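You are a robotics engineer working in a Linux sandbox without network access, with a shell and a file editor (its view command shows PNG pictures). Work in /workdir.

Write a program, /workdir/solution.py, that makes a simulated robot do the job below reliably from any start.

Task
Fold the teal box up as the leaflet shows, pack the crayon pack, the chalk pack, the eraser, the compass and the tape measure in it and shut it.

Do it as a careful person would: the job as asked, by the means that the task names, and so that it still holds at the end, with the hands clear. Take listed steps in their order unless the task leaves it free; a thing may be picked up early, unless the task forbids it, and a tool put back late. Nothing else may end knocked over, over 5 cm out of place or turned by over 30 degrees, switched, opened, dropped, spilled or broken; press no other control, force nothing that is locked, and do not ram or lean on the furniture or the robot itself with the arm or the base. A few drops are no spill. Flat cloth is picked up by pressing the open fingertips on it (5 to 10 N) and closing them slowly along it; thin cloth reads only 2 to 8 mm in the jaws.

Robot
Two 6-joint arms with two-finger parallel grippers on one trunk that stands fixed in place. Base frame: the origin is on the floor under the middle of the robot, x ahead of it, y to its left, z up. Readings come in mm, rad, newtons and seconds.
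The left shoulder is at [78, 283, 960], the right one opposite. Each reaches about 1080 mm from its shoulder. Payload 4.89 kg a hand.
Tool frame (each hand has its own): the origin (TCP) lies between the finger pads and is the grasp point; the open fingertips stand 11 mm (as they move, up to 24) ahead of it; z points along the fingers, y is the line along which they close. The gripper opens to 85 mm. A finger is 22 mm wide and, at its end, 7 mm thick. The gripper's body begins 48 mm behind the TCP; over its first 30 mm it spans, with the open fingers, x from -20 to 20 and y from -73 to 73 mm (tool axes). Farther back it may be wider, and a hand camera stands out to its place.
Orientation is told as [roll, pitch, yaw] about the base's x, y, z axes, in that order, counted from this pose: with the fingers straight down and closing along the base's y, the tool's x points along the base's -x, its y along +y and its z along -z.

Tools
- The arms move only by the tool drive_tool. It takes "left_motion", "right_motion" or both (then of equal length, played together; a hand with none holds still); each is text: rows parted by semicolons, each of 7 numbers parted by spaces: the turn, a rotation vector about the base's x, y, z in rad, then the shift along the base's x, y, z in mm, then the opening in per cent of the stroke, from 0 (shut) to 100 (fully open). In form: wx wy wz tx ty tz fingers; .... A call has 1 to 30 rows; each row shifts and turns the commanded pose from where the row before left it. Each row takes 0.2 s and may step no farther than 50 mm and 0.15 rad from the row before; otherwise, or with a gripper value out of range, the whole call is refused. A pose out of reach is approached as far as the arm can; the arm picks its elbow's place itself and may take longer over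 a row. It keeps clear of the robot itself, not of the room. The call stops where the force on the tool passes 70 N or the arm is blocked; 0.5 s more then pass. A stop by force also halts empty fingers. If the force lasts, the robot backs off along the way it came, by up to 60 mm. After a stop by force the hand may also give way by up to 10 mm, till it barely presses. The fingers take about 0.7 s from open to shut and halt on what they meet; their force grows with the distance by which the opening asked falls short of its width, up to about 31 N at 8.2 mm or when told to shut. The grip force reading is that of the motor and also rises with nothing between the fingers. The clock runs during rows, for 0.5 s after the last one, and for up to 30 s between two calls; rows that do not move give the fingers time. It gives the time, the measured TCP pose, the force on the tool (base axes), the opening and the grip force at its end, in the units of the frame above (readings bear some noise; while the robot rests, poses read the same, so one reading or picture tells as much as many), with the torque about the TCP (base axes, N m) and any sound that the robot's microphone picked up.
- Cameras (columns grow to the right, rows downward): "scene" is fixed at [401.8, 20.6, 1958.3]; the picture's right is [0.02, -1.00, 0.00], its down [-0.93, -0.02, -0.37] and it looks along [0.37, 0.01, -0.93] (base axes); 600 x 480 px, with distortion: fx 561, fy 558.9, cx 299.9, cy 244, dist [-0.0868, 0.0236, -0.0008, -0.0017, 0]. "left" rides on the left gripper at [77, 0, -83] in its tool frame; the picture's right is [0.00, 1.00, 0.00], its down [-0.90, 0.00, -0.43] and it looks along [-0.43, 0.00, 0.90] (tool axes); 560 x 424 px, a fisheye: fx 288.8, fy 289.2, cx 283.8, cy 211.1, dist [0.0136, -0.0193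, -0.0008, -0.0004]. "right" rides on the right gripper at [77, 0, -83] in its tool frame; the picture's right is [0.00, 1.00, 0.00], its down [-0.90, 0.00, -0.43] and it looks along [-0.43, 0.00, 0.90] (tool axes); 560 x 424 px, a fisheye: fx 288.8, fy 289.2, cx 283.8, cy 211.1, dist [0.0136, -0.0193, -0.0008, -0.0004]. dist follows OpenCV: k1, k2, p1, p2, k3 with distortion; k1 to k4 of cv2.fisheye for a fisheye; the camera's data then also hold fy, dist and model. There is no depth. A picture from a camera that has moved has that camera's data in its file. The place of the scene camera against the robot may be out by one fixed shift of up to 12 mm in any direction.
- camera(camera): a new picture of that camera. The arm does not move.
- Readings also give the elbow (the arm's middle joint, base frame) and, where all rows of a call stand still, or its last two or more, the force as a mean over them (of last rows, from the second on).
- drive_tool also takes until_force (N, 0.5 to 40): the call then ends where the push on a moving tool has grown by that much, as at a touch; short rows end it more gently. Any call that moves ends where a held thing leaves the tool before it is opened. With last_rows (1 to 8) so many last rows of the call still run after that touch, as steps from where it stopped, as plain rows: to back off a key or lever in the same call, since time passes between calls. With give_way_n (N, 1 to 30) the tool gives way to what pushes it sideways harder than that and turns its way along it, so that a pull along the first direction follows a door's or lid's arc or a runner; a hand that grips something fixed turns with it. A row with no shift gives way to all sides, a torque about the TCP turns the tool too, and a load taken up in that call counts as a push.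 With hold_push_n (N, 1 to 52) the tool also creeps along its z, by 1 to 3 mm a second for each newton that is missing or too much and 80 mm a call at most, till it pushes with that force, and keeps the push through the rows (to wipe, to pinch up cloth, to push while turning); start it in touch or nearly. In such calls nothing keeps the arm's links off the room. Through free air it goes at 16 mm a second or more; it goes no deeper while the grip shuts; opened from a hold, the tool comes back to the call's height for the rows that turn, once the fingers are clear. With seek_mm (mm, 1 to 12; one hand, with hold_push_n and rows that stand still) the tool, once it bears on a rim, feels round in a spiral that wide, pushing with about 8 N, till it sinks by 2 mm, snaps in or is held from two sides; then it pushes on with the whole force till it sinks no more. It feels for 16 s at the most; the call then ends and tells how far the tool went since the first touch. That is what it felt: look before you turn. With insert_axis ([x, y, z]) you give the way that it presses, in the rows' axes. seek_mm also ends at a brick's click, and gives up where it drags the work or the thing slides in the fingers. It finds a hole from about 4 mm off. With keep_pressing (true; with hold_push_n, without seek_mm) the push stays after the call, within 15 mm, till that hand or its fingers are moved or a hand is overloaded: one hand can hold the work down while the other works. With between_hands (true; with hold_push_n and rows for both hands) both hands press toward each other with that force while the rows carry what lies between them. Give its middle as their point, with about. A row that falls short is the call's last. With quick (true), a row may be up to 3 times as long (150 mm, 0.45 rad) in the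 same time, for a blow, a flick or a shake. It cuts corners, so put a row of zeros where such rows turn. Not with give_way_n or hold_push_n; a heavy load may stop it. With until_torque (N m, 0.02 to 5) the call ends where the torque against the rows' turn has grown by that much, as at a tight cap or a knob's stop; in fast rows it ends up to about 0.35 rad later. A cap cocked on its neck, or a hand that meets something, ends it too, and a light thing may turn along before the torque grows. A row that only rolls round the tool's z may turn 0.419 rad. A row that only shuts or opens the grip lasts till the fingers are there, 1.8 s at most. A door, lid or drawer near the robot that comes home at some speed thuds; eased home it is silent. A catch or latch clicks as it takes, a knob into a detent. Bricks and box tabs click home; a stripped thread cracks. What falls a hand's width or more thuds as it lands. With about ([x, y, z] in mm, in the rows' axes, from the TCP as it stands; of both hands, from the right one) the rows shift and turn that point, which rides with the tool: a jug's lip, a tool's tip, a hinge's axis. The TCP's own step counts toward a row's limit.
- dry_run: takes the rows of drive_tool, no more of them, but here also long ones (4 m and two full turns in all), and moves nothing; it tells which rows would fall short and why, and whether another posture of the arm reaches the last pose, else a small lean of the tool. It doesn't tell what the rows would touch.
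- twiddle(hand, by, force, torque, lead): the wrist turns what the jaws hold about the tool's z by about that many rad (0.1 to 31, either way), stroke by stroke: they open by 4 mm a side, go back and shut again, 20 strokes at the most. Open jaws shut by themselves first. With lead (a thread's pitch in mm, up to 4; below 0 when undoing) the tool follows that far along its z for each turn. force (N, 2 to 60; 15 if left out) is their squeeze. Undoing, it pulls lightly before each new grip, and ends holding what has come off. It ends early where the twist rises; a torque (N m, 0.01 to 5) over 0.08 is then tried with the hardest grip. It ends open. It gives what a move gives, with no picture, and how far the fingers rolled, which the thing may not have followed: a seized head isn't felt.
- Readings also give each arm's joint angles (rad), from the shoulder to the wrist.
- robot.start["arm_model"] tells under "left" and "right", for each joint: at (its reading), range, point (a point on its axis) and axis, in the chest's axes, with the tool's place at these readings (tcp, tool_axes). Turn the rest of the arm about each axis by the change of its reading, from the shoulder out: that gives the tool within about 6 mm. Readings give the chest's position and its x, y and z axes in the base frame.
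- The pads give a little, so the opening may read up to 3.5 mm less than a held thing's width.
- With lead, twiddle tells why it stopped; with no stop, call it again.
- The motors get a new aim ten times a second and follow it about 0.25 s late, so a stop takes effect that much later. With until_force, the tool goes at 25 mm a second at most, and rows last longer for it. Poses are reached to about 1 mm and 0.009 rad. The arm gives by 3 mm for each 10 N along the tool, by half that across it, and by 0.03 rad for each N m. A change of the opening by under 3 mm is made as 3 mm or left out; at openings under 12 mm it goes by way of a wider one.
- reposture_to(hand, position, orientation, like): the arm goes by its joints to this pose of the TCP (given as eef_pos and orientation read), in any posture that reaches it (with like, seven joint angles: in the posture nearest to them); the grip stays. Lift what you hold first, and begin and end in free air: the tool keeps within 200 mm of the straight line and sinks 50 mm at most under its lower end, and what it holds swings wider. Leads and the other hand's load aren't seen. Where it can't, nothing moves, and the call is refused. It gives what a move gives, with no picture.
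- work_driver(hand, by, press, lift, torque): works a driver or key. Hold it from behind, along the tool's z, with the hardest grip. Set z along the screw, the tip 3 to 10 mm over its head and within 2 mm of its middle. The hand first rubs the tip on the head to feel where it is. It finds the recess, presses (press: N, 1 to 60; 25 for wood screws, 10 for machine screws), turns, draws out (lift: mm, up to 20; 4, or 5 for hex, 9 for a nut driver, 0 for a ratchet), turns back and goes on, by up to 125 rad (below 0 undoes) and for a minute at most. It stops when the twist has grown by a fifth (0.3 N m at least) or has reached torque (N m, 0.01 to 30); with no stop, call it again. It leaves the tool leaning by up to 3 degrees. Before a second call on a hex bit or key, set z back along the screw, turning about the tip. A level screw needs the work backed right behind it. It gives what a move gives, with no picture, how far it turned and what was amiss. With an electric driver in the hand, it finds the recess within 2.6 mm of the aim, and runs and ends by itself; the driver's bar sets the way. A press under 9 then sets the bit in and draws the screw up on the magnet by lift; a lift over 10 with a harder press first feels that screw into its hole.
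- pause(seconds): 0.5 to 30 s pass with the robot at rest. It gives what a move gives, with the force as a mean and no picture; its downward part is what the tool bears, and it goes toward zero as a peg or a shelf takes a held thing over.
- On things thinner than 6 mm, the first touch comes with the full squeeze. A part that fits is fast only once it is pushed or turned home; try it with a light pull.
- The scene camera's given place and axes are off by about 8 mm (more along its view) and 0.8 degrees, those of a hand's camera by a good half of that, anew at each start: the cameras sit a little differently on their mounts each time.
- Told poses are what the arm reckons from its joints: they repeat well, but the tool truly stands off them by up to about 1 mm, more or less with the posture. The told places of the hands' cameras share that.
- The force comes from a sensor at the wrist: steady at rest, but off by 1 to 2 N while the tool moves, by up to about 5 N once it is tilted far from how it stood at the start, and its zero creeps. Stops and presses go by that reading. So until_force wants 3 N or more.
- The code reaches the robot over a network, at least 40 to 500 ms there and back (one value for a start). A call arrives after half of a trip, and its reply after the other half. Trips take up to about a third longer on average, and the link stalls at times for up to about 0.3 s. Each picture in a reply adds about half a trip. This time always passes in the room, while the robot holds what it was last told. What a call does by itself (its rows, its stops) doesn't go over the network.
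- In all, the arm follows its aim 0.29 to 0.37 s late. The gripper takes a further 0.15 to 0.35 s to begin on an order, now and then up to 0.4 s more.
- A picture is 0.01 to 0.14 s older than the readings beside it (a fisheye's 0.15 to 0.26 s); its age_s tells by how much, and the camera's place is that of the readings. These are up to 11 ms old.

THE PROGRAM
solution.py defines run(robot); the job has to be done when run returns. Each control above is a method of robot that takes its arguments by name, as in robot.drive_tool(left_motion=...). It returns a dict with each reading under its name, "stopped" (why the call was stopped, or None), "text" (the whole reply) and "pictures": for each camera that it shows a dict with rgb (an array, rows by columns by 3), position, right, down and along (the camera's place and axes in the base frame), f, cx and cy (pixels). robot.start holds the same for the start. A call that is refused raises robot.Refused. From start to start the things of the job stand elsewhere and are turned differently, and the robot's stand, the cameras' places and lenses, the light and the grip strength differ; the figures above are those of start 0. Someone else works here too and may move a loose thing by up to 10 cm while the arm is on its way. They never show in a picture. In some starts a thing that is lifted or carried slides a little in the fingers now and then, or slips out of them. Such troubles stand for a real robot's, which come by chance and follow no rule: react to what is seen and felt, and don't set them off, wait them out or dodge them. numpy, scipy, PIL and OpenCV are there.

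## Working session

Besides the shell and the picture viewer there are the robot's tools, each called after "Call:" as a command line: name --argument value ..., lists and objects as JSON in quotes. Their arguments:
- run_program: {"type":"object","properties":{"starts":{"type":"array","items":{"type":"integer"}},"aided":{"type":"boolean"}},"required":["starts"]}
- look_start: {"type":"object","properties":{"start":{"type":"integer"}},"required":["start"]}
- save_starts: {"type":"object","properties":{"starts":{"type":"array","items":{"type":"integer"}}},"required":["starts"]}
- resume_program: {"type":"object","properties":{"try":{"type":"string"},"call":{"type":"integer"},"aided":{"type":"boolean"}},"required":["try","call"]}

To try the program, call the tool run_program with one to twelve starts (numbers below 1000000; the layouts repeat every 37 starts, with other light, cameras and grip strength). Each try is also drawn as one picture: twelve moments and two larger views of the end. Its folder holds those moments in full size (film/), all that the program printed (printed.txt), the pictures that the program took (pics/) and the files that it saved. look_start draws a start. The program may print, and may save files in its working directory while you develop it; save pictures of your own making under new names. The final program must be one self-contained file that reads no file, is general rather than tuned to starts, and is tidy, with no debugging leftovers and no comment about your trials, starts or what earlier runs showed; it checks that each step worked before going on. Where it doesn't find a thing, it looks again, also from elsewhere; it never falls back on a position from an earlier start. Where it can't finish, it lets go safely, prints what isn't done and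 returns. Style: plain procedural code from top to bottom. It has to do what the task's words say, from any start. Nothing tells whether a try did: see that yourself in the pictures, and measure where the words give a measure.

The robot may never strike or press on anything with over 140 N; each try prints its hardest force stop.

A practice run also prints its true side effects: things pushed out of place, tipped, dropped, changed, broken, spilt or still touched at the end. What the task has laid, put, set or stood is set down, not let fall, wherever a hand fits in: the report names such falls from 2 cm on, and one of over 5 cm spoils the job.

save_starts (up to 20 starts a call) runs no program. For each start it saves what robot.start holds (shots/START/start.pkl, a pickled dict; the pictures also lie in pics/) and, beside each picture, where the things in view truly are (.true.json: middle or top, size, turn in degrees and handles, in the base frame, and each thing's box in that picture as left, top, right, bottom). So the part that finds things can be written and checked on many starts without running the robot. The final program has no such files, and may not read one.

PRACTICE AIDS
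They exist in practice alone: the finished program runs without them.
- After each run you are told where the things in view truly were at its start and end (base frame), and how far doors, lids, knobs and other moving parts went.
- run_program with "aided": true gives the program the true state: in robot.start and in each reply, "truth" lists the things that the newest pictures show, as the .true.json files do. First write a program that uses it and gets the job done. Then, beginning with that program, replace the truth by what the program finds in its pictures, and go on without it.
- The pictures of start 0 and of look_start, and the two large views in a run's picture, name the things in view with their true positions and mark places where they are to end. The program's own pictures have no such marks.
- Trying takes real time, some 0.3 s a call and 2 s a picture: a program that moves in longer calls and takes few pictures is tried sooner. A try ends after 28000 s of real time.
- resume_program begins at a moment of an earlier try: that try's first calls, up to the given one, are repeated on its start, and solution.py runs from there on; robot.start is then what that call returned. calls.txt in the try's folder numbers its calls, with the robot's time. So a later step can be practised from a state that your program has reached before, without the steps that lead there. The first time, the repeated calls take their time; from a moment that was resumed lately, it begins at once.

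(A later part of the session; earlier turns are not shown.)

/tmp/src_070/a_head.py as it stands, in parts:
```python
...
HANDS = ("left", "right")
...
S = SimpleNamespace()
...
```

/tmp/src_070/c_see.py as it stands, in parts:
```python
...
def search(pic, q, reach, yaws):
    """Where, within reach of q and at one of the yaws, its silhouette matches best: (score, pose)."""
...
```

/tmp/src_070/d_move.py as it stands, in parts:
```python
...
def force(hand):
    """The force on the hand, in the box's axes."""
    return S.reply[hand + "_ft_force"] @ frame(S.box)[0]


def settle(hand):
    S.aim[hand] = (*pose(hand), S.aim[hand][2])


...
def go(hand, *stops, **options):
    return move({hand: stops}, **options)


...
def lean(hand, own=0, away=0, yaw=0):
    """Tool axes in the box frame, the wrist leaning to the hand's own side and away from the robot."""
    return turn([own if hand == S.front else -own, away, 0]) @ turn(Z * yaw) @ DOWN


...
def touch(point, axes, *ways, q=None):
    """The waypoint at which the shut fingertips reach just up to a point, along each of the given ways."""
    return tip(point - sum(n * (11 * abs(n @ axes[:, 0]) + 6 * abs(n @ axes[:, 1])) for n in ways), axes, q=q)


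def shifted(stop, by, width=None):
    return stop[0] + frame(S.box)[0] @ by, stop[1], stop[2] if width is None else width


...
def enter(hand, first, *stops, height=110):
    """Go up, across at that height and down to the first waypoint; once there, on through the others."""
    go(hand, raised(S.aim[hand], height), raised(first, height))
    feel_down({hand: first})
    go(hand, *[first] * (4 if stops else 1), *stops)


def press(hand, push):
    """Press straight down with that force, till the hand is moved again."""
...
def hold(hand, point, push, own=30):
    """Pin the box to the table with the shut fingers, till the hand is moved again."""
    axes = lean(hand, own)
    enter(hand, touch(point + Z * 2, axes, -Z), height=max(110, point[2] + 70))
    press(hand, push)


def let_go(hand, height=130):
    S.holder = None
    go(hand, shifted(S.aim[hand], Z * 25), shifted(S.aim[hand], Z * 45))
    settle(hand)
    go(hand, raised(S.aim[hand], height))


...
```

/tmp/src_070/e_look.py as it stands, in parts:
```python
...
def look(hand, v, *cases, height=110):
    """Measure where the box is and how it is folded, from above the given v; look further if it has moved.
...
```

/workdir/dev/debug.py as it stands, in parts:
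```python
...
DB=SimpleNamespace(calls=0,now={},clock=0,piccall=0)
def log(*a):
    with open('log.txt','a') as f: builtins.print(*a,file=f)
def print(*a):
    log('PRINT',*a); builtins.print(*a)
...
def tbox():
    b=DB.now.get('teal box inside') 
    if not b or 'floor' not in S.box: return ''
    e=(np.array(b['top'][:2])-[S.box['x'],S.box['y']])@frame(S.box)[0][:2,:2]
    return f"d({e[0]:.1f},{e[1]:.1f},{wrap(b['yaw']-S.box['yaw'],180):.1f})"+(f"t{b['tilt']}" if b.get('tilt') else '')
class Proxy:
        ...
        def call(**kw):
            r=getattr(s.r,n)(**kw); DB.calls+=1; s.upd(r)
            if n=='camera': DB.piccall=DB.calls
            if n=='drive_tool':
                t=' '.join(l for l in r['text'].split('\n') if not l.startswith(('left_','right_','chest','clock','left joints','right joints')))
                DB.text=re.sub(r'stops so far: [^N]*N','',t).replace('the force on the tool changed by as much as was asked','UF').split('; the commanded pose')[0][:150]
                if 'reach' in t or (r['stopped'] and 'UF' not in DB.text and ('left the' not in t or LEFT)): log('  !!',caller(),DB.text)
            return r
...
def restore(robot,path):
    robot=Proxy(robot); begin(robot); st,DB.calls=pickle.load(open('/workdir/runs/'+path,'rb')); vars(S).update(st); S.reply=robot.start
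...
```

Call:
run_program --starts '[59,51]' --aided true

```text
start 59: the program ran to its end; ended at 172 s after 74 calls; force stops 0; side effects: none; picture: runs/071_start59/film.png
truly, at the start (base frame, mm): teal box middle [753.0, 11.0, 741.0], turned 3.0 degrees; crayon pack middle [854.0, 449.0, 749.0], turned -134.0 degrees; teal box inside top [753.0, 12.0, 743.0], turned 3.0 degrees; chalk pack middle [721.0, 408.0, 750.0], turned -130.0 degrees; eraser middle [767.0, -336.0, 748.0], turned 83.0 degrees; compass middle [845.0, -282.0, 748.0], turned -134.0 degrees; tape measure middle [742.0, -247.0, 749.0], turned -87.0 degrees; teal box left lid wing middle [627.0, 203.0, 741.0], turned to 0.0 degrees (shut 90.0, open 0.0); teal box left back ear middle [622.0, 104.0, 741.0], turned to 0.0 degrees (shut 90.0, open 0.0); teal box inner wall middle [761.0, -144.0, 741.0], turned to -0.0 degrees (shut 90.0, open 0.0); teal box lid middle [742.0, 207.0, 741.0], turned to 0.0 degrees (shut 90.0, open 0.0); teal box lid flap middle [737.0, 298.0, 741.0], turned to 0.0 degrees (shut 90.0, open 0.0); teal box wall top middle [760.0, -117.0, 741.0], turned to -0.0 degrees (shut 90.0, open 0.0); teal box left side middle [627.0, 4.0, 741.0], turned to 0.0 degrees (shut 90.0, open 0.0); teal box back wall middle [747.0, 111.0, 741.0], turned to -0.0 degrees (shut 90.0, open 0.0); teal box left front ear middle [633.0, -98.0, 741.0], turned to -0.0 degrees (shut 90.0, open 0.0)
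truly, at the end (base frame, mm): teal box middle [756.0, 13.0, 741.0], turned 0.0 degrees; crayon pack middle [854.0, 449.0, 749.0], turned -134.0 degrees; teal box inside top [756.0, 15.0, 743.0], turned 0.0 degrees; chalk pack middle [721.0, 408.0, 750.0], turned -130.0 degrees; eraser middle [767.0, -336.0, 748.0], turned 83.0 degrees; compass middle [845.0, -282.0, 748.0], turned -134.0 degrees; tape measure middle [742.0, -247.0, 749.0], turned -87.0 degrees; teal box left lid wing middle [641.0, 212.0, 742.0], turned to 0.0 degrees (shut 90.0, open 0.0)
truly, parts that move: teal box left lid wing turns from 90 (shut) to 0 (open) degrees: 0 at the start, 0 to 0 on the way, 0 at the end; teal box left back ear turns from 90 (shut) to 0 (open) degrees: 0 at the start, -30.7 to 0.1 on the way, -14.2 at the end; teal box inner wall turns from 90 (shut) to 0 (open) degrees: -0 at the start, -0 to -0 on the way, -0 at the end; teal box lid turns from 90 (shut) to 0 (open) degrees: 0 at the start, 0 to 0 on the way, 0 at the end; teal box lid flap turns from 90 (shut) to 0 (open) degrees: 0 at the start, 0 to 0 on the way, -0 at the end; teal box wall top turns from 90 (shut) to 0 (open) degrees: -0 at the start, -0 to -0 on the way, -0 at the end; teal box left side turns from 90 (shut) to 0 (open) degrees: 0 at the start, 0 to 147.3 on the way, 87.5 at the end; teal box back wall turns from 90 (shut) to 0 (open) degrees: -0 at the start, -0 to 0.2 on the way, 0.1 at the end

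start 51: the program ran to its end; ended at 221 s after 98 calls; force stops 1, the hardest at 70 N; side effects: none; picture: runs/071_start51/film.png
truly, at the start (base frame, mm): teal box middle [767.0, 144.0, 741.0], turned -9.0 degrees; crayon pack middle [866.0, 533.0, 749.0], turned -82.0 degrees; teal box inside top [767.0, 145.0, 743.0], turned -9.0 degrees; chalk pack middle [720.0, 542.0, 750.0], turned 71.0 degrees; eraser middle [723.0, -141.0, 748.0], turned 16.0 degrees; compass middle [912.0, -263.0, 748.0], turned -17.0 degrees; tape measure middle [699.0, -221.0, 749.0], turned -101.0 degrees; teal box left lid wing middle [685.0, 359.0, 741.0], turned to 0.0 degrees (shut 90.0, open 0.0); teal box left back ear middle [659.0, 263.0, 741.0], turned to 0.0 degrees (shut 90.0, open 0.0); teal box left side middle [643.0, 164.0, 741.0], turned to 0.0 degrees (shut 90.0, open 0.0); teal box lid middle [798.0, 338.0, 741.0], turned to 0.0 degrees (shut 90.0, open 0.0); teal box back wall middle [783.0, 243.0, 741.0], turned to -0.0 degrees (shut 90.0, open 0.0); teal box lid flap middle [813.0, 427.0, 741.0], turned to 0.0 degrees (shut 90.0, open 0.0); teal box left front ear middle [627.0, 63.0, 741.0], turned to -0.0 degrees (shut 90.0, open 0.0); teal box inner wall middle [742.0, -9.0, 741.0], turned to -0.0 degrees (shut 90.0, open 0.0); teal box right lid wing middle [912.0, 322.0, 741.0], turned to 0.0 degrees (shut 90.0, open 0.0)
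truly, at the end (base frame, mm): teal box middle [760.0, 110.0, 741.0], turned 0.0 degrees; crayon pack middle [866.0, 533.0, 749.0], turned -82.0 degrees; teal box inside top [760.0, 112.0, 743.0], turned 0.0 degrees; chalk pack middle [720.0, 542.0, 750.0], turned 71.0 degrees; eraser middle [723.0, -141.0, 748.0], turned 16.0 degrees; compass middle [912.0, -263.0, 748.0], turned -17.0 degrees; tape measure middle [699.0, -221.0, 749.0], turned -101.0 degrees; teal box left lid wing middle [647.0, 310.0, 742.0], turned to 0.0 degrees (shut 90.0, open 0.0); teal box left back ear middle [651.0, 210.0, 765.0], turned to -17.7 degrees (shut 90.0, open 0.0); teal box lid flap middle [763.0, 397.0, 742.0], turned to -0.0 degrees (shut 90.0, open 0.0)
truly, parts that move: teal box left lid wing turns from 90 (shut) to 0 (open) degrees: 0 at the start, 0 to 0 on the way, 0 at the end; teal box left back ear turns from 90 (shut) to 0 (open) degrees: 0 at the start, -37.4 to 0.1 on the way, -17.7 at the end; teal box left side turns from 90 (shut) to 0 (open) degrees: 0 at the start, 0 to 148.8 on the way, 88.3 at the end; teal box lid turns from 90 (shut) to 0 (open) degrees: 0 at the start, 0 to 0 on the way, 0 at the end; teal box back wall turns from 90 (shut) to 0 (open) degrees: -0 at the start, -0 to 0.2 on the way, 0.1 at the end; teal box lid flap turns from 90 (shut) to 0 (open) degrees: 0 at the start, -0.1 to 0 on the way, -0 at the end; teal box left front ear turns from 90 (shut) to 0 (open) degrees: -0 at the start, -37.4 to 0.1 on the way, -17.7 at the end; teal box inner wall turns from 90 (shut) to 0 (open) degrees: -0 at the start, -0 to -0 on the way, -0 at the end
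Trouble in folding the sides: stopped in row 5 (right hand): the force on the tool passed its limit at 70 N (the readings are from after the stop); the commanded pose is now the measured one.
```

```bash
cd /workdir; for s in 59 51; do grep -A70 "STAGE 1" runs/071_start$s/log.txt | grep -v "feel_down\|bend:\|fold:" | cut -c1-250 | head -56; done
```

```text
STAGE 1 call 29 63s folding the sides
 m30 65s hold:545 r[-10.8 -27.5 110. ] F[-1.8  0.6  2.2] o0.0  d(0.8,2.2,-0.1) 
 m33 69s hold:545 r[-10.  -27.2  29.6] F[-1.5  0.8  2. ] o0.0  d(0.8,2.2,-0.1) 
 m34 71s press:535 r[ -9.8 -27.6  23.1] F[-14.6  -2.   45.1] o0.0 lF[ 0.8 -0.2  0.7]o0.0  d(0.8,2.2,-0.1) 
 m35 74s pin:786 l[-16.7 124.7 239.2] F[ 1.9 -0.   1.3] o0.0  d(0.8,2.2,-0.1) 
LOOK 36 74s pin:786 (753,14,0.2) d(0.3,1.8,-0.2)
 m37 76s pry:812 l[167.2  25.6 110.7] F[1.5 0.6 2.4] o0.0 rF[-14.6  -1.3  45.3]o0.0  d(0.3,1.8,-0.2) 
 m40 80s pry:812 l[167.3  25.7  30. ] F[1.6 0.8 1.4] o0.0 rF[-13.4  -1.   44.6]o0.0  d(0.3,1.8,-0.2) 
 m41 82s pry:814 l[168.   25.9  23.8] F[1.7 0.6 2.7] o0.0 rF[-12.7  -1.1  44.5]o0.0  d(1.3,1.8,-0.2) 
 m42 84s pry:816 l[160.1  26.2  24.2] F[23.8 -2.3  0.9] o0.0 rF[-14.   -1.2  45.2]o0.0 Fs=1 d(1.3,1.8,-0.2) 
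 m43 87s pry:823 l[141.5  26.5  61.2] F[14.3 -1.3 10.7] o0.0 rF[-13.1  -0.7  44.4]o0.0 Fs=52 d(0.3,1.8,-0.2) 
 m44 88s pry:824 l[169.1  26.1  55.8] F[1.7 0.5 0.8] o0.0 rF[-12.8  -0.8  45. ]o0.0 Fs=22 d(0.3,1.8,-0.2) 
 m55 122s pry:812 l[-166.9   25.4  110.5] F[1.8 0.6 1.3] o0.0 rF[-9.8 -0.  43.9]o0.0 Fs=88 Ffe=-15 d(-0.1,1.6,-0.4) 
 m58 126s pry:812 l[-166.5   25.2   29.9] F[1.6 0.6 2.2] o0.0 rF[-9.4  0.5 43.5]o0.0 Fs=88 Ffe=-15 d(-0.1,1.6,-0.4) 
 m59 128s pry:814 l[-165.9   25.4   23.5] F[ 1.7 -0.4  3.4] o0.0 rF[-9.3  0.3 43.6]o0.0 Fs=88 Ffe=-15 d(-0.1,1.6,-0.4) 
 m60 130s pry:816 l[-158.2   25.6   23.5] F[-17.6   1.    9.9] o0.0 rF[-2.9  1.6 42.7]o0.0 Fs=88 Ffe=-15 d(1.9,1.6,-0.4) 
 m61 130s pry:821 l[-157.2   25.8   23.5] F[-20.8   1.3   9.8] o0.0 rF[-2.2  0.6 44.3]o0.0 Fs=88 Ffe=-15 d(2.9,1.5,-0.4) 
 m62 133s pry:823 l[-138.6   26.    59.7] F[-18.3   3.1  17.6] o0.0 rF[ 3.5  0.6 43.6]o0.0 Fs=88 Ns=50 Ffe=-15 d(3.9,1.5,-0.4) 
 m63 135s pry:824 l[-168.2   25.2   55. ] F[2.4 0.8 2.4] o0.0 rF[ 1.7  0.3 45.7]o0.0 Fs=88 Ns=21 Ffe=-15 d(3.9,1.5,-0.4) 
END call 73 164s Fs=88 Ns=88 Ffe=-15 Nfe=-14 Nbe=-14
 m74 172s park:567 l[-358.2  405.8  260.2] F[1.7 0.5 0.1] o0.0 r[-357.5 -434.3  237.4] F[ 0.4 -0.1  0.8] o0.0  d(-2.1,0.9,0.1) 
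STAGE 1 call 29 62s folding the sides
 m30 64s hold:545 r[ -9.4 -28.  110. ] F[ 1.1 -0.2  0.4] o0.0  d(0.5,1.5,0.0) 
 m33 68s hold:545 r[ -9.7 -27.4  29.5] F[ 1.7  0.  -0.1] o0.0  d(0.5,1.5,0.0) 
 m34 69s press:535 r[ -9.6 -27.8  23.5] F[-11.4  -7.6  44.6] o0.0 lF[ 0.1 -0.4  0.1]o0.0  d(0.5,1.5,0.0) 
 m35 72s pin:786 l[-16.8 124.7 240.2] F[-0.1 -0.6  0.2] o0.0  d(1.5,1.5,0.0) 
LOOK 36 72s pin:786 (752,111,0.0) d(1.1,1.3,-0.0)
 m37 75s pry:812 l[167.7  25.3 109.7] F[-0.3 -1.4  0.2] o0.0 rF[-11.5  -4.4  47. ]o0.0  d(1.1,1.3,-0.0) 
 m40 79s pry:812 l[167.4  25.9  29.2] F[-0.1 -1.2  0. ] o0.0 rF[-10.3  -4.5  46.6]o0.0  d(1.1,1.3,-0.0) 
 m41 81s pry:814 l[167.8  25.8  23.3] F[-1.1 -1.2  2.4] o0.0 rF[-9.9 -4.5 46. ]o0.0  d(1.1,1.3,-0.0) 
 m42 82s pry:816 l[160.4  25.7  23.9] F[21.7 -3.6 -0.1] o0.0 rF[-11.   -4.3  46.7]o0.0  d(1.1,1.3,-0.0) 
 m43 85s pry:823 l[141.4  25.9  61.4] F[12.6 -3.  10.5] o0.0 rF[-9.9 -3.7 45.5]o0.0 Fs=53 d(1.1,1.3,-0.0) 
 m44 86s pry:824 l[169.8  25.6  54.5] F[ 0.2 -2.   0.3] o0.0 rF[-10.5  -4.1  46.6]o0.0 Fs=23 d(1.1,1.3,-0.0) 
 m55 120s pry:812 l[-167.3   24.9  110.1] F[-0.1 -0.8  0.3] o0.0 rF[-6.5 -3.4 45.8]o0.0 Fs=89 Ffe=-21 d(0.2,0.7,-0.2) 
 m58 124s pry:812 l[-166.3   24.8   29.6] F[-0.2 -1.7  0.3] o0.0 rF[-6.  -2.9 45.3]o0.0 Fs=89 Ffe=-21 d(1.2,0.7,-0.2) 
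 m59 126s pry:814 l[-166.6   25.6   23.3] F[-0.2 -2.   0.7] o0.0 rF[-5.9 -2.8 45.1]o0.0 Fs=89 Ffe=-21 d(1.2,0.7,-0.2) 
  !! pry:816  stopped in row 5 (right hand): the force on the tool passed its limit at 70 N (the readings are from after the stop)
 m60 128s pry:816 l[-156.4   25.9   23.4] F[-2.6 -1.7  4.6] o0.0 rF[-0.1 -0.6  3.6]o0.0 Fs=89 Ffe=-21 d(4.2,0.7,-0.2)  stopped in row 5 (right hand): the force on the tool passed its limit at 70 N (the readings are from after the stop)
PRINT Trouble in folding the sides: stopped in row 5 (right hand): the force on the tool passed its limit at 70 N (the readings are from after the stop); the commanded pose is now the measured one.
TEXT clock: 127.5
left_eef_pos: [596.4, 137.1, 763.4]
left_orientation: [-0.435, 0.012, 0.004]
left_ft_force: [-2.6, -1.7, 4.6]
left_wrist_torque: [0.16, -0.11, 0.05]
left_opening: 0.0
left_gripper_force: 25.0
left_joint angles: [0.086, 0.602, 0.0, 1.969, 2.601, 1.138, 0.098]
left_elbow: [300.0, 391.9, 1310.1]
right_eef_pos: [745.4, 81.8, 764.2]
right_orientation: [0.552, -0.012, 0.005]
right_ft_force: [-0.1, -0.6, 3.6]
right_wrist_torque: [-0.08, 0.16, 0.11]
right_opening: 0.0
right_gripper_force: 22.4
right_joint angles: [0.33, 1.004, 0.0, 1.218, 2.426, 1.056, 0.375]
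right_elbow: [396.9, -297.0, 1188.0]
left joints allow a turn about the tool's z of: [3.142, -2.967]
chest position: [-0.0, 0.0, 960.0]
chest axes: [[1.0, -0.0001, 0.0], [0.0001, 1.0, 0.0], [0.0, 0.0, 1.0]]
stops so far: 1, the hardest at 70 N
stopped in row 5 (right hand): the force on the tool passed its limit at 70 N (the readings are from after the stop); the commanded pose is now the measured one
JOINTS {'left': [0.086, 0.602, 0.0, 1.969, 2.601, 1.138, 0.098], 'right': [0.33, 1.004, 0.0, 1.218, 2.426, 1.056, 0.375]}
WITHDRAW ['File "solution.py", line 816, in pry', 'File "solution.py", line 466, in go', 'File "solution.py", line 1582, in move', 'File "solution.py", line 456, in move']
 m62 131s withdraw:1487 l[-157.8   42.3   60.4] F[-0.4 -1.8 -0.8] o0.0 Fs=89 Ffe=-21 d(4.2,0.7,-0.2) 
 m63 134s park:567 l[-351.8  309.8  259.5] F[0.  0.  0.4] o0.0 Fs=89 Ffe=-21 d(4.2,0.7,-0.2) 
 m64 135s let_go:551 r[ -7.5 -28.2  67.1] F[ 2. -0.  0.] o0.0 Fs=89 Ffe=-21 Fbe=-21 d(4.2,0.7,-0.2) 
 m65 136s let_go:553 r[ -7.2 -28.1 129.9] F[ 1.9 -0.1 -0.3] o0.0 Fs=89 Ffe=-21 Fbe=-21 d(4.2,0.7,-0.2) 
 m66 138s withdraw:1487 r[ -7.9 -48.8 163.6] F[ 1.6 -0.2  0.3] o0.0 Fs=89 Ffe=-21 Fbe=-21 d(4.2,0.7,-0.2) 
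 m67 142s park:567 r[-354.5 -530.1  260.5] F[1.  0.4 0.2] o0.0  d(4.2,0.7,-0.2) 
 m69 148s regroup:1499 r[-16.1 -24.8 239. ] F[ 1.   0.4 -0.1] o0.0 Fs=89 Ffe=-21 Fbe=-21 d(4.2,0.7,-0.2) 
LOOK 70 148s regroup:1499 (756,111,-0.2) d(0.7,0.9,0.2) Fs=88 Ns=3/0 Ffe=-21 Fbe=-21
 m71 156s park:567 r[-354.5 -531.6  258.9] F[ 1.5  0.1 -0.4] o0.0  d(0.7,0.9,0.2) 
 m72 160s hold:545 r[-10.  -27.4 110.2] F[1.6 0.  0.4] o0.0 Fs=89 Ffe=-21 Fbe=-21 d(0.7,0.9,0.2) 
 m75 164s hold:545 r[ -9.4 -27.6  29.3] F[1.8 0.  0.3] o0.0 Fs=89 Ffe=-21 d(0.7,0.9,0.2) 
 m76 166s press:535 r[ -9.5 -27.8  23.5] F[-11.9  -5.4  44.4] o0.0 lF[-0.3 -0.1  0.7]o0.0 Fs=89 Ffe=-21 d(0.7,0.9,0.2) 
```

```bash
cd /workdir; ls runs/071_start51/look*; sed -n '/m76 /,$p' runs/071_start51/log.txt | grep "pry" | cut -c1-200; cat > dev/extra.py <<'EOF'
def run(robot):
    restore(robot,'071_start51/look54.pkl')
    hand=S.back; axes=lean(hand,25); out=-U; crease=np.array([-101.3,15,0]); length=48.5; x0=S.box['x']
    def at(r,z): return touch(crease+out*r+Z*z,axes,-out,-Z)
    def fs(): return ' '.join(f"{h[0]}{force(h)}" for h in HANDS)
    for i,var in enumerate('AABABABABAB'):
        try:
            enter(hand,at(length+6,5)); zero=force(hand)
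            go(hand,*[at(length+6,z) for z in (3,1.5,0,-1,-2,-2)])
            low=max(-5,min(0,-2-(4-(force(hand)-zero)[2])/3)); log('PRE',var,low,fs(),tbox())
            if var=='A': go(hand,*[at(length+6,low)]*2,at(length,low),at(length-4,low),at(length-8,low))
            else: go(hand,*[at(length+r,low) for r in (6,6,4,2.5,1,0,-1,-2,-3,-4,-5,-6.5,-8)])
            log('RES',var,'ok',fs(),tbox())
        except Trouble as e: log('RES',var,'STOP',str(e)[:30],fs(),tbox())
        settle(hand); go(hand,at(length+8,3),at(length+8,40))
        settle(S.front); press(S.front,20)
        t=DB.now['teal box inside']['top'][0]
        go(S.front,shifted(S.aim[S.front],U*(x0-t-2))); let_go(S.front,60); settle(S.front)
        look(hand,120); hold(S.front,np.array([-10,-15,3]),45,30); look(hand,120)
EOF
dev/b 1
```

```text
runs/071_start51/look29.pkl
runs/071_start51/look36.pkl
runs/071_start51/look46.pkl
runs/071_start51/look54.pkl
runs/071_start51/look70.pkl
runs/071_start51/look78.pkl
runs/071_start51/look89.pkl
runs/071_start51/look97.pkl
 m79 172s pry:812 l[-167.1   24.8  109.6] F[ 0.2 -1.5  0.1] o0.0 rF[-10.   -4.7  44.2]o0.0 Fs=89 Ffe=-21 d(-0.2,0.8,0.1) 
 m82 176s pry:812 l[-166.8   25.7   29.8] F[-0.8 -1.4  0.1] o0.0 rF[-9.8 -4.1 43.8]o0.0 Fs=89 Ffe=-21 d(0.8,0.8,0.1) 
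 m83 178s pry:814 l[-166.3   25.4   23.5] F[-0.2 -1.6  3.1] o0.0 rF[-9.1 -3.9 43.8]o0.0 Fs=89 Ffe=-21 d(0.8,1.8,0.1) 
 m84 180s pry:816 l[-157.7   26.    23. ] F[-17.3   2.4   8.2] o0.0 rF[-2.1 -3.2 43.7]o0.0 Fs=89 Ffe=-21 d(2.8,0.8,0.1) 
 m85 181s pry:821 l[-156.4   26.1   23.2] F[-21.6   2.5   8.5] o0.0 rF[ 2.  -2.3 42.8]o0.0 Fs=89 Ffe=-21 d(3.8,0.8,0.1) 
 m86 183s pry:823 l[-138.    26.3   59.3] F[-18.9   1.7  15.1] o0.0 rF[ 4.8 -1.4 43.7]o0.0 Fs=89 Ns=50 Ffe=-21 d(4.8,0.8,0.1) 
 m87 184s pry:824 l[-168.4   26.    54.9] F[ 0.3 -1.6 -0.1] o0.0 rF[ 3.4 -2.3 44.9]o0.0 Fs=89 Ns=21 Ffe=-21 d(4.8,0.8,0.1) 
```

Call:
resume_program --try "071_start51" --call 54 --aided true

```text
start 51: the program ran to its end; ended at 446 s after 220 calls; force stops 0; side effects: kit box is still touched; picture: runs/072_start51/film.png
truly, at the start (base frame, mm): teal box middle [767.0, 144.0, 741.0], turned -9.0 degrees; crayon pack middle [866.0, 533.0, 749.0], turned -82.0 degrees; teal box inside top [767.0, 145.0, 743.0], turned -9.0 degrees; chalk pack middle [720.0, 542.0, 750.0], turned 71.0 degrees; eraser middle [723.0, -141.0, 748.0], turned 16.0 degrees; compass middle [912.0, -263.0, 748.0], turned -17.0 degrees; tape measure middle [699.0, -221.0, 749.0], turned -101.0 degrees; teal box left lid wing middle [685.0, 359.0, 741.0], turned to 0.0 degrees (shut 90.0, open 0.0); teal box left back ear middle [659.0, 263.0, 741.0], turned to 0.0 degrees (shut 90.0, open 0.0); teal box left side middle [643.0, 164.0, 741.0], turned to 0.0 degrees (shut 90.0, open 0.0); teal box lid middle [798.0, 338.0, 741.0], turned to 0.0 degrees (shut 90.0, open 0.0); teal box back wall middle [783.0, 243.0, 741.0], turned to -0.0 degrees (shut 90.0, open 0.0); teal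 box lid flap middle [813.0, 427.0, 741.0], turned to 0.0 degrees (shut 90.0, open 0.0); teal box left front ear middle [627.0, 63.0, 741.0], turned to -0.0 degrees (shut 90.0, open 0.0); teal box inner wall middle [742.0, -9.0, 741.0], turned to -0.0 degrees (shut 90.0, open 0.0); teal box right lid wing middle [912.0, 322.0, 741.0], turned to 0.0 degrees (shut 90.0, open 0.0)
truly, at the end (base frame, mm): teal box middle [751.0, 108.0, 741.0], turned -1.0 degrees; crayon pack middle [866.0, 533.0, 749.0], turned -82.0 degrees; teal box inside top [751.0, 110.0, 743.0], turned -1.0 degrees; chalk pack middle [720.0, 542.0, 750.0], turned 71.0 degrees; eraser middle [723.0, -141.0, 748.0], turned 16.0 degrees; compass middle [912.0, -263.0, 748.0], turned -17.0 degrees; tape measure middle [699.0, -221.0, 749.0], turned -101.0 degrees; teal box front wall middle [748.0, 8.0, 742.0], turned to 0.1 degrees (shut 90.0, open 0.0); teal box wall top middle [748.0, -20.0, 742.0], turned to -0.0 degrees (shut 90.0, open 0.0); teal box right side middle [853.0, 106.0, 766.0], turned to 88.7 degrees (shut 90.0, open 0.0); teal box left side middle [625.0, 111.0, 742.0], turned to 1.3 degrees (shut 90.0, open 0.0); teal box back wall middle [753.0, 209.0, 741.0], turned to 0.1 degrees (shut 90.0, open 0.0); teal box inner wall middle [747.0, -47.0, 742.0], turned to -0.0 degrees (shut 90.0, open 0.0); teal box left front ear middle [623.0, 9.0, 742.0], turned to -0.0 degrees (shut 90.0, open 0.0); teal box right front ear middle [861.0, 5.0, 765.0], turned to -20.6 degrees (shut 90.0, open 0.0); teal box left back ear middle [627.0, 211.0, 742.0], turned to 0.1 degrees (shut 90.0, open 0.0)
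truly, parts that move: teal box left lid wing turns from 90 (shut) to 0 (open) degrees: 0 at the start, 0 to 0 on the way, 0 at the end; teal box left back ear turns from 90 (shut) to 0 (open) degrees: 0 at the start, 0 to 0.1 on the way, 0.1 at the end; teal box left side turns from 90 (shut) to 0 (open) degrees: 0 at the start, 0 to 1.4 on the way, 1.3 at the end; teal box lid turns from 90 (shut) to 0 (open) degrees: 0 at the start, 0 to 0 on the way, 0 at the end; teal box back wall turns from 90 (shut) to 0 (open) degrees: -0 at the start, -0 to 0.1 on the way, 0.1 at the end; teal box lid flap turns from 90 (shut) to 0 (open) degrees: 0 at the start, -0.1 to 0 on the way, -0.1 at the end; teal box left front ear turns from 90 (shut) to 0 (open) degrees: -0 at the start, -0 to -0 on the way, -0 at the end; teal box inner wall turns from 90 (shut) to 0 (open) degrees: -0 at the start, -0 to -0 on the way, -0 at the end
```

```bash
cd /workdir; grep -E "^(PRE|RES|LOOK)" runs/072_start51/log.txt | cut -c1-150
```

```text
PRE A -2.433333333333333 l[ 1.  -1.   2.5] r[-6.2 -2.7 45.2] d(1.2,0.7,-0.2)
RES A ok l[-18.8  -0.2   7.7] r[-1.4 -2.1 43.3] d(2.2,0.7,-0.2)
LOOK 67 135s  (750,110,-0.1) d(0.4,0.6,0.1) Fs=88 Ffe=-21 Fbe=-21
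LOOK 74 145s  (750,111,-0.1) d(1.0,1.1,0.1) Fs=88 Ffe=-21 Fbe=-21
PRE A -2.6333333333333333 l[-0.8 -2.   2.4] r[-10.4  -4.1  45.9] d(1.0,1.1,0.1)
RES A ok l[-16.4   0.3   8.1] r[-5.9 -3.1 44.5] d(2.0,1.1,0.1)
LOOK 87 164s  (750,110,-0.2) d(0.6,0.6,0.2) Fs=88 Ffe=-21 Fbe=-21
LOOK 94 174s  (751,111,-0.2) d(1.2,1.5,0.2) Fs=88 Ffe=-21 Fbe=-21
PRE B -2.066666666666667 l[-1.2 -1.2  4. ] r[-9.1 -3.9 45.3] d(1.2,1.5,0.2)
RES B ok l[-16.5   0.    8.1] r[-4.6 -3.7 44.2] d(2.2,1.5,0.2)
LOOK 107 195s  (751,111,-0.3) d(0.9,0.4,0.3) Fs=88 Ffe=-21 Fbe=-21
LOOK 114 205s  (751,111,-0.3) d(0.7,1.0,0.3) Fs=88 Ffe=-21 Fbe=-20
PRE A -2.2333333333333334 l[-1.9 -1.3  3.9] r[-7.8 -4.3 45.5] d(0.7,1.0,0.3)
RES A ok l[-17.2   2.2   8.6] r[-5.  -3.8 44.6] d(1.7,1.0,0.3)
LOOK 127 225s  (750,110,-0.5) d(1.3,0.7,0.5) Fs=88 Ffe=-21 Fbe=-21
LOOK 134 235s  (750,110,-0.4) d(0.6,0.5,0.4) Fs=88 Ffe=-21 Fbe=-20
PRE B -2.5 l[-1.  -1.   2.7] r[-10.2  -4.7  45.8] d(1.6,1.5,0.4)
RES B ok l[-17.6   2.4   8.5] r[-4.1 -3.5 43.8] d(2.6,1.5,0.4)
LOOK 147 256s  (750,110,-0.6) d(0.7,0.9,0.6) Fs=88 Ffe=-21 Fbe=-20
LOOK 154 266s  (751,110,-0.6) d(1.0,0.6,0.6) Fs=88 Ffe=-21 Fbe=-20
PRE A -2.2 l[-1.  -1.1  3.5] r[-9.3 -4.1 45.6] d(1.0,1.6,0.6)
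RES A ok l[-17.1  -0.3   8.3] r[-4.5 -2.8 43.9] d(2.0,1.6,0.6)
LOOK 167 285s  (750,110,-0.8) d(1.4,1.1,-0.2) Fs=88 Ffe=-21 Fbe=-21
LOOK 174 295s  (751,110,-0.8) d(0.4,1.4,-0.2) Fs=89 Ffe=-21 Fbe=-20
PRE B -2.033333333333333 l[-0.8 -3.2  3.9] r[-7.4 -4.  45.5] d(0.4,1.4,-0.2)
RES B ok l[-19.6   0.3   9.1] r[-2.4 -2.4 44.1] d(2.4,1.5,-0.2)
LOOK 187 316s  (749,110,-1.0) d(1.5,1.2,-0.0) Fs=88 Ffe=-21 Fbe=-20
LOOK 194 326s  (750,110,-1.0) d(1.1,1.1,-0.0) Fs=88 Ffe=-21 Fbe=-20
PRE A -3.3 l[-0.2 -1.6  0.6] r[-9.4 -4.3 45.9] d(1.1,1.1,-0.0)
RES A ok l[-17.3   2.   10.4] r[-5.7 -3.2 44.8] d(2.1,1.1,-0.0)
LOOK 207 345s  (750,110,-1.1) d(0.6,1.2,0.1) Fs=88 Ffe=-21 Fbe=-20
LOOK 214 355s  (751,110,-1.0) d(0.1,1.4,0.0) Fs=88 Ffe=-21 Fbe=-20
PRE B -2.433333333333333 l[-1.  -0.6  3.1] r[-8.7 -4.5 45.2] d(1.1,1.4,0.0)
RES B ok l[-17.9   0.1  10.2] r[-5.1 -3.6 44.1] d(2.1,1.5,0.0)
LOOK 227 376s  (750,109,-1.2) d(1.0,1.6,0.2) Fs=88 Ffe=-20 Fbe=-20
LOOK 234 386s  (751,110,-1.1) d(0.3,1.0,0.1) Fs=88 Ffe=-21 Fbe=-21
PRE A -3.166666666666667 l[-1.  -0.7  0.9] r[-9.  -3.6 45.1] d(1.3,1.0,0.1)
RES A ok l[-18.9   2.3  10.8] r[-4.7 -2.6 43.9] d(2.3,1.0,0.1)
LOOK 247 405s  (750,110,-1.3) d(0.7,0.5,0.3) Fs=88 Ffe=-21 Fbe=-20
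LOOK 254 415s  (752,110,-1.3) d(0.2,1.2,0.3) Fs=88 Ffe=-21 Fbe=-20
PRE B -2.966666666666667 l[-0.4 -1.   1.2] r[-9.1 -3.2 45.3] d(0.2,1.2,0.3)
RES B ok l[-19.7   2.2   8. ] r[-2.1 -2.2 43.3] d(2.2,1.2,0.3)
LOOK 267 436s  (749,109,-1.4) d(0.5,1.0,0.4) Fs=88 Ffe=-21 Fbe=-20
LOOK 274 446s  (750,109,-1.4) d(1.0,1.0,0.4) Fs=88 Ffe=-21 Fbe=-21
```

```bash
cd /workdir; cat > solution.py <<'EOF'
def run(robot):
    rows=[(0,-0.6),(0,0),(6,0),(4,0),(4,0)]
    print(robot.start['left_ft_force'],robot.start['right_ft_force'],robot.start['left_eef_pos'],robot.start['right_eef_pos'])
    r=robot.drive_tool(left_motion=';'.join(f'0 0 0 {x} 0 {z} 0' for x,z in rows))
    print(r['stopped'],r['left_ft_force'],r['right_ft_force'],r['left_eef_pos'],r['right_eef_pos'])
    if r['stopped']: return
    for k in range(8):
        r=robot.drive_tool(left_motion='0 0 0 -7 0 0 0;0 0 0 -7 0 0 0')
        r=robot.drive_tool(left_motion=';'.join(f'0 0 0 {x} 0 0 0' for x,z in rows))
        print(r['stopped'],r['left_ft_force'],r['right_ft_force'])
        if r['stopped']: return
EOF
sed -n 76,112p runs/070_start59/calls.txt | tr '\n' ';'
```

```text
76 170.9 s drive_tool;77 171.1 s camera;78 173.3 s drive_tool;79 174.7 s drive_tool;80 176.3 s drive_tool;81 177.2 s drive_tool;82 179.2 s drive_tool;83 181.0 s drive_tool;84 184.0 s drive_tool;85 187.8 s drive_tool;86 188.9 s drive_tool;87 190.1 s drive_tool;88 192.2 s drive_tool;89 195.8 s drive_tool;90 195.9 s camera;91 202.0 s drive_tool;92 202.2 s camera;93 210.1 s drive_tool;94 213.8 s drive_tool;95 216.1 s drive_tool;96 217.6 s drive_tool;97 218.6 s drive_tool;98 220.6 s drive_tool;99 224.8 s drive_tool;100 224.9 s camera;101 227.2 s drive_tool;102 228.5 s drive_tool;103 230.1 s drive_tool;104 231.1 s drive_tool;105 233.0 s drive_tool;106 235.0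 s drive_tool;107 238.2 s drive_tool;108 241.9 s drive_tool;109 243.1 s drive_tool;110 244.3 s drive_tool;111 246.4 s drive_tool;112 250.2 s drive_tool;
```

Call:
resume_program --try "070_start59" --call 59

```text
start 59: the program ran to its end; ended at 150 s after 17 calls; force stops 0; side effects: long table is still touched; kit box is still touched; kit box left side is still touched; picture: runs/073_start59/film.png
truly, at the start (base frame, mm): teal box middle [753.0, 11.0, 741.0], turned 3.0 degrees; crayon pack middle [854.0, 449.0, 749.0], turned -134.0 degrees; teal box inside top [753.0, 12.0, 743.0], turned 3.0 degrees; chalk pack middle [721.0, 408.0, 750.0], turned -130.0 degrees; eraser middle [767.0, -336.0, 748.0], turned 83.0 degrees; compass middle [845.0, -282.0, 748.0], turned -134.0 degrees; tape measure middle [742.0, -247.0, 749.0], turned -87.0 degrees; teal box left lid wing middle [627.0, 203.0, 741.0], turned to 0.0 degrees (shut 90.0, open 0.0); teal box left back ear middle [622.0, 104.0, 741.0], turned to 0.0 degrees (shut 90.0, open 0.0); teal box inner wall middle [761.0, -144.0, 741.0], turned to -0.0 degrees (shut 90.0, open 0.0); teal box lid middle [742.0, 207.0, 741.0], turned to 0.0 degrees (shut 90.0, open 0.0); teal box lid flap middle [737.0, 298.0, 741.0], turned to 0.0 degrees (shut 90.0, open 0.0); teal box wall top middle [760.0, -117.0, 741.0], turned to -0.0 degrees (shut 90.0, open 0.0); teal box left side middle [627.0, 4.0, 741.0], turned to 0.0 degrees (shut 90.0, open 0.0); teal box back wall middle [747.0, 111.0, 741.0], turned to -0.0 degrees (shut 90.0, open 0.0); teal box left front ear middle [633.0, -98.0, 741.0], turned to -0.0 degrees (shut 90.0, open 0.0)
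truly, at the end (base frame, mm): teal box middle [757.0, 14.0, 741.0], turned 0.0 degrees; crayon pack middle [854.0, 449.0, 749.0], turned -134.0 degrees; teal box inside top [757.0, 16.0, 743.0], turned 0.0 degrees; chalk pack middle [721.0, 408.0, 750.0], turned -130.0 degrees; eraser middle [767.0, -336.0, 748.0], turned 83.0 degrees; compass middle [845.0, -282.0, 748.0], turned -134.0 degrees; tape measure middle [742.0, -247.0, 749.0], turned -87.0 degrees; teal box left side middle [631.0, 14.0, 741.0], turned to 0.0 degrees (shut 90.0, open 0.0); teal box front wall middle [757.0, -87.0, 742.0], turned to 0.0 degrees (shut 90.0, open 0.0); teal box left back ear middle [631.0, 114.0, 742.0], turned to 0.1 degrees (shut 90.0, open 0.0); teal box wall top middle [757.0, -114.0, 742.0], turned to -0.0 degrees (shut 90.0, open 0.0); teal box right side middle [859.0, 14.0, 766.0], turned to 87.6 degrees (shut 90.0, open 0.0); teal box inner wall middle [757.0, -141.0, 742.0], turned to -0.0 degrees (shut 90.0, open 0.0); teal box back wall middle [757.0, 115.0, 741.0], turned to 0.1 degrees (shut 90.0, open 0.0); teal box left front ear middle [632.0, -89.0, 742.0], turned to 0.0 degrees (shut 90.0, open 0.0); teal box right front ear middle [867.0, -87.0, 765.0], turned to -14.8 degrees (shut 90.0, open 0.0)
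truly, parts that move: teal box left lid wing turns from 90 (shut) to 0 (open) degrees: 0 at the start, 0 to 0 on the way, 0 at the end; teal box left back ear turns from 90 (shut) to 0 (open) degrees: 0 at the start, 0 to 0.1 on the way, 0.1 at the end; teal box inner wall turns from 90 (shut) to 0 (open) degrees: -0 at the start, -0 to -0 on the way, -0 at the end; teal box lid turns from 90 (shut) to 0 (open) degrees: 0 at the start, 0 to 0 on the way, 0 at the end; teal box lid flap turns from 90 (shut) to 0 (open) degrees: 0 at the start, 0 to 0 on the way, -0 at the end; teal box wall top turns from 90 (shut) to 0 (open) degrees: -0 at the start, -0 to -0 on the way, -0 at the end; teal box left side turns from 90 (shut) to 0 (open) degrees: 0 at the start, 0 to 0.4 on the way, 0 at the end; teal box back wall turns from 90 (shut) to 0 (open) degrees: -0 at the start, -0 to 0.1 on the way, 0.1 at the end
[1.9, -0.4, 2.8] [-8.8, 0.4, 43.7] [588.3, 40.0, 763.5] [742.3, -13.4, 762.9]
None [-17.1, 4.4, 9.6] [-2.4, 0.6, 43.5] [596.2, 40.6, 763.3] [744.1, -13.6, 763.0]
None [-15.7, 2.3, 9.2] [-2.3, 1.0, 43.6]
None [-17.0, 3.7, 9.9] [-1.4, 1.3, 43.3]
None [-15.3, 3.0, 9.5] [-1.6, 0.9, 43.8]
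None [-14.5, 2.7, 9.3] [-1.5, 0.8, 43.8]
None [-15.3, 2.2, 9.7] [-1.3, 0.9, 43.8]
None [-16.7, 2.8, 10.6] [-0.9, 1.2, 43.2]
None [-16.6, 3.1, 10.3] [-0.3, 1.0, 43.2]
None [-13.0, 1.5, 9.1] [-0.6, 1.0, 43.5]
```

```bash
cd /workdir; python3 - <<'EOF'
import glob,re,collections
rows=collections.defaultdict(list)
for f in sorted(glob.glob('runs/0[4-7]*/log.txt')):
    t=open(f).read()
    m=re.search(r'STAGE 1 call.*?(?=STAGE 2|END|\Z)',t,re.S)
    if not m: continue
    s=m[0]; p=re.search(r'press:\d+ ([lr])\[\s*(\S+)\s+(\S+)\s+\S+\s*\] F\[\s*(\S+)\s+(\S+)\s+([\d.]+)',s)
    if not p: continue
    pries=len(re.findall(r'pry:\d+ [lr]\[[^\]]* 1[01]\d\.\d?\s*\]',s)); 
    looks=re.findall(r'LOOK \d+ \d+s \S+ \((\d+),(-?\d+),(\S+)\)',s)
    rows[f.split('/')[1][:3]].append(f"{f.split('start')[1].split('/')[0]}:{p[1]}{'+' if float(p[3])>0 else '-'}{float(p[6]):.0f}/p{pries}"+('!' if '70 N' in s else '')+f"/{float(looks[-1][2])-float(looks[0][2]):.0f}" if looks else '')
for k,v in rows.items(): print(k,*v)
EOF
grep -n "pin(other(worker)" /tmp/src_06*/f_fold.py
```

```text
049 1:r+44/p0/1 17:l+43/p0!/0 20:l+45/p0/8 31:r-43/p0/-8
056 1:r+43/p0/-0 17:l+43/p0/0 20:l+45/p0/0 31:r-46/p0/-1
057 1:r+43/p0/-0 17:l+43/p0/0 31:r-45/p0/-0
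060 17:l+43/p0/0 2:l+44/p0/0 5:l+43/p0/0 9:r-45/p0/-1
061 0:l+44/p0/0 1:r+43/p0/-0 10:r-44/p0/-0 11:l+43/p0/0 12:l+43/p0/0 13:l+43/p0/0 14:r-44/p0/-0 3:l+44/p0/0 4:l+43/p0/0 6:l+45/p0/0 7:r-45/p0/-0 8:r-43/p0/-0
062 1:r+44/p2/-0 11:l+45/p2/0 13:l+44/p2/0 14:r-44/p3!/-1 15:l+44/p2/0 6:l+44/p2/0
063 16:l+44/p2/0 18:l+43/p3/0 19:l+44/p2/0 21:l+44/p3/0 22:r-44/p5/0 23:l+46/p2/0 24:l+44/p3/0 25:l+44/p2/0 26:l+44/p2/0 27:l+44/p2/0 28:l+43/p3/0 29:l+44/p2/0
064 0:l+44/p2/0 2:l+45/p2/0 3:l+44/p2/0 30:l+44/p2/0 31:r-43/p2/-0 32:l+44/p2/-0 33:l+43/p2/0 34:l+45/p2/0 35:l+45/p2/0 36:l+44/p3/0 4:l+44/p2/0 5:l+43/p2/0
066 37:l+43/p2/0 38:r+44/p2/-0 39:l+45/p2/0 40:l+44/p2/1 41:l+43/p2/0 42:l+45/p2/0 43:l+43/p2/0 44:r-44/p2/-0 45:r-45/p2/-0 46:l+46/p2/0 47:r-44/p2/-0 48:l+44/p2/0
067 49:l+44/p2/0 50:l+44/p3/0 51:r-44/p3!/-1 52:l+43/p2/0 53:l+44/p2/0 54:l+45/p2/0 55:l+45/p2/0 56:l+43/p2/0 57:l+44/p2/0 58:l+44/p2/0
071 51:r-45/p3!/-0 59:r-45/p2/-0
/tmp/src_061/f_fold.py:153:    pin(other(worker), -10, -v, 45, 30, seen_from)
/tmp/src_063/f_fold.py:154:    pin(other(worker), -10, -v, 45, 30, seen_from)
/tmp/src_064/f_fold.py:154:    pin(other(worker), -10, -v, 45, 30, seen_from)
/tmp/src_067/f_fold.py:154:    pin(other(worker), -10, -v, 45, 30, seen_from)
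```

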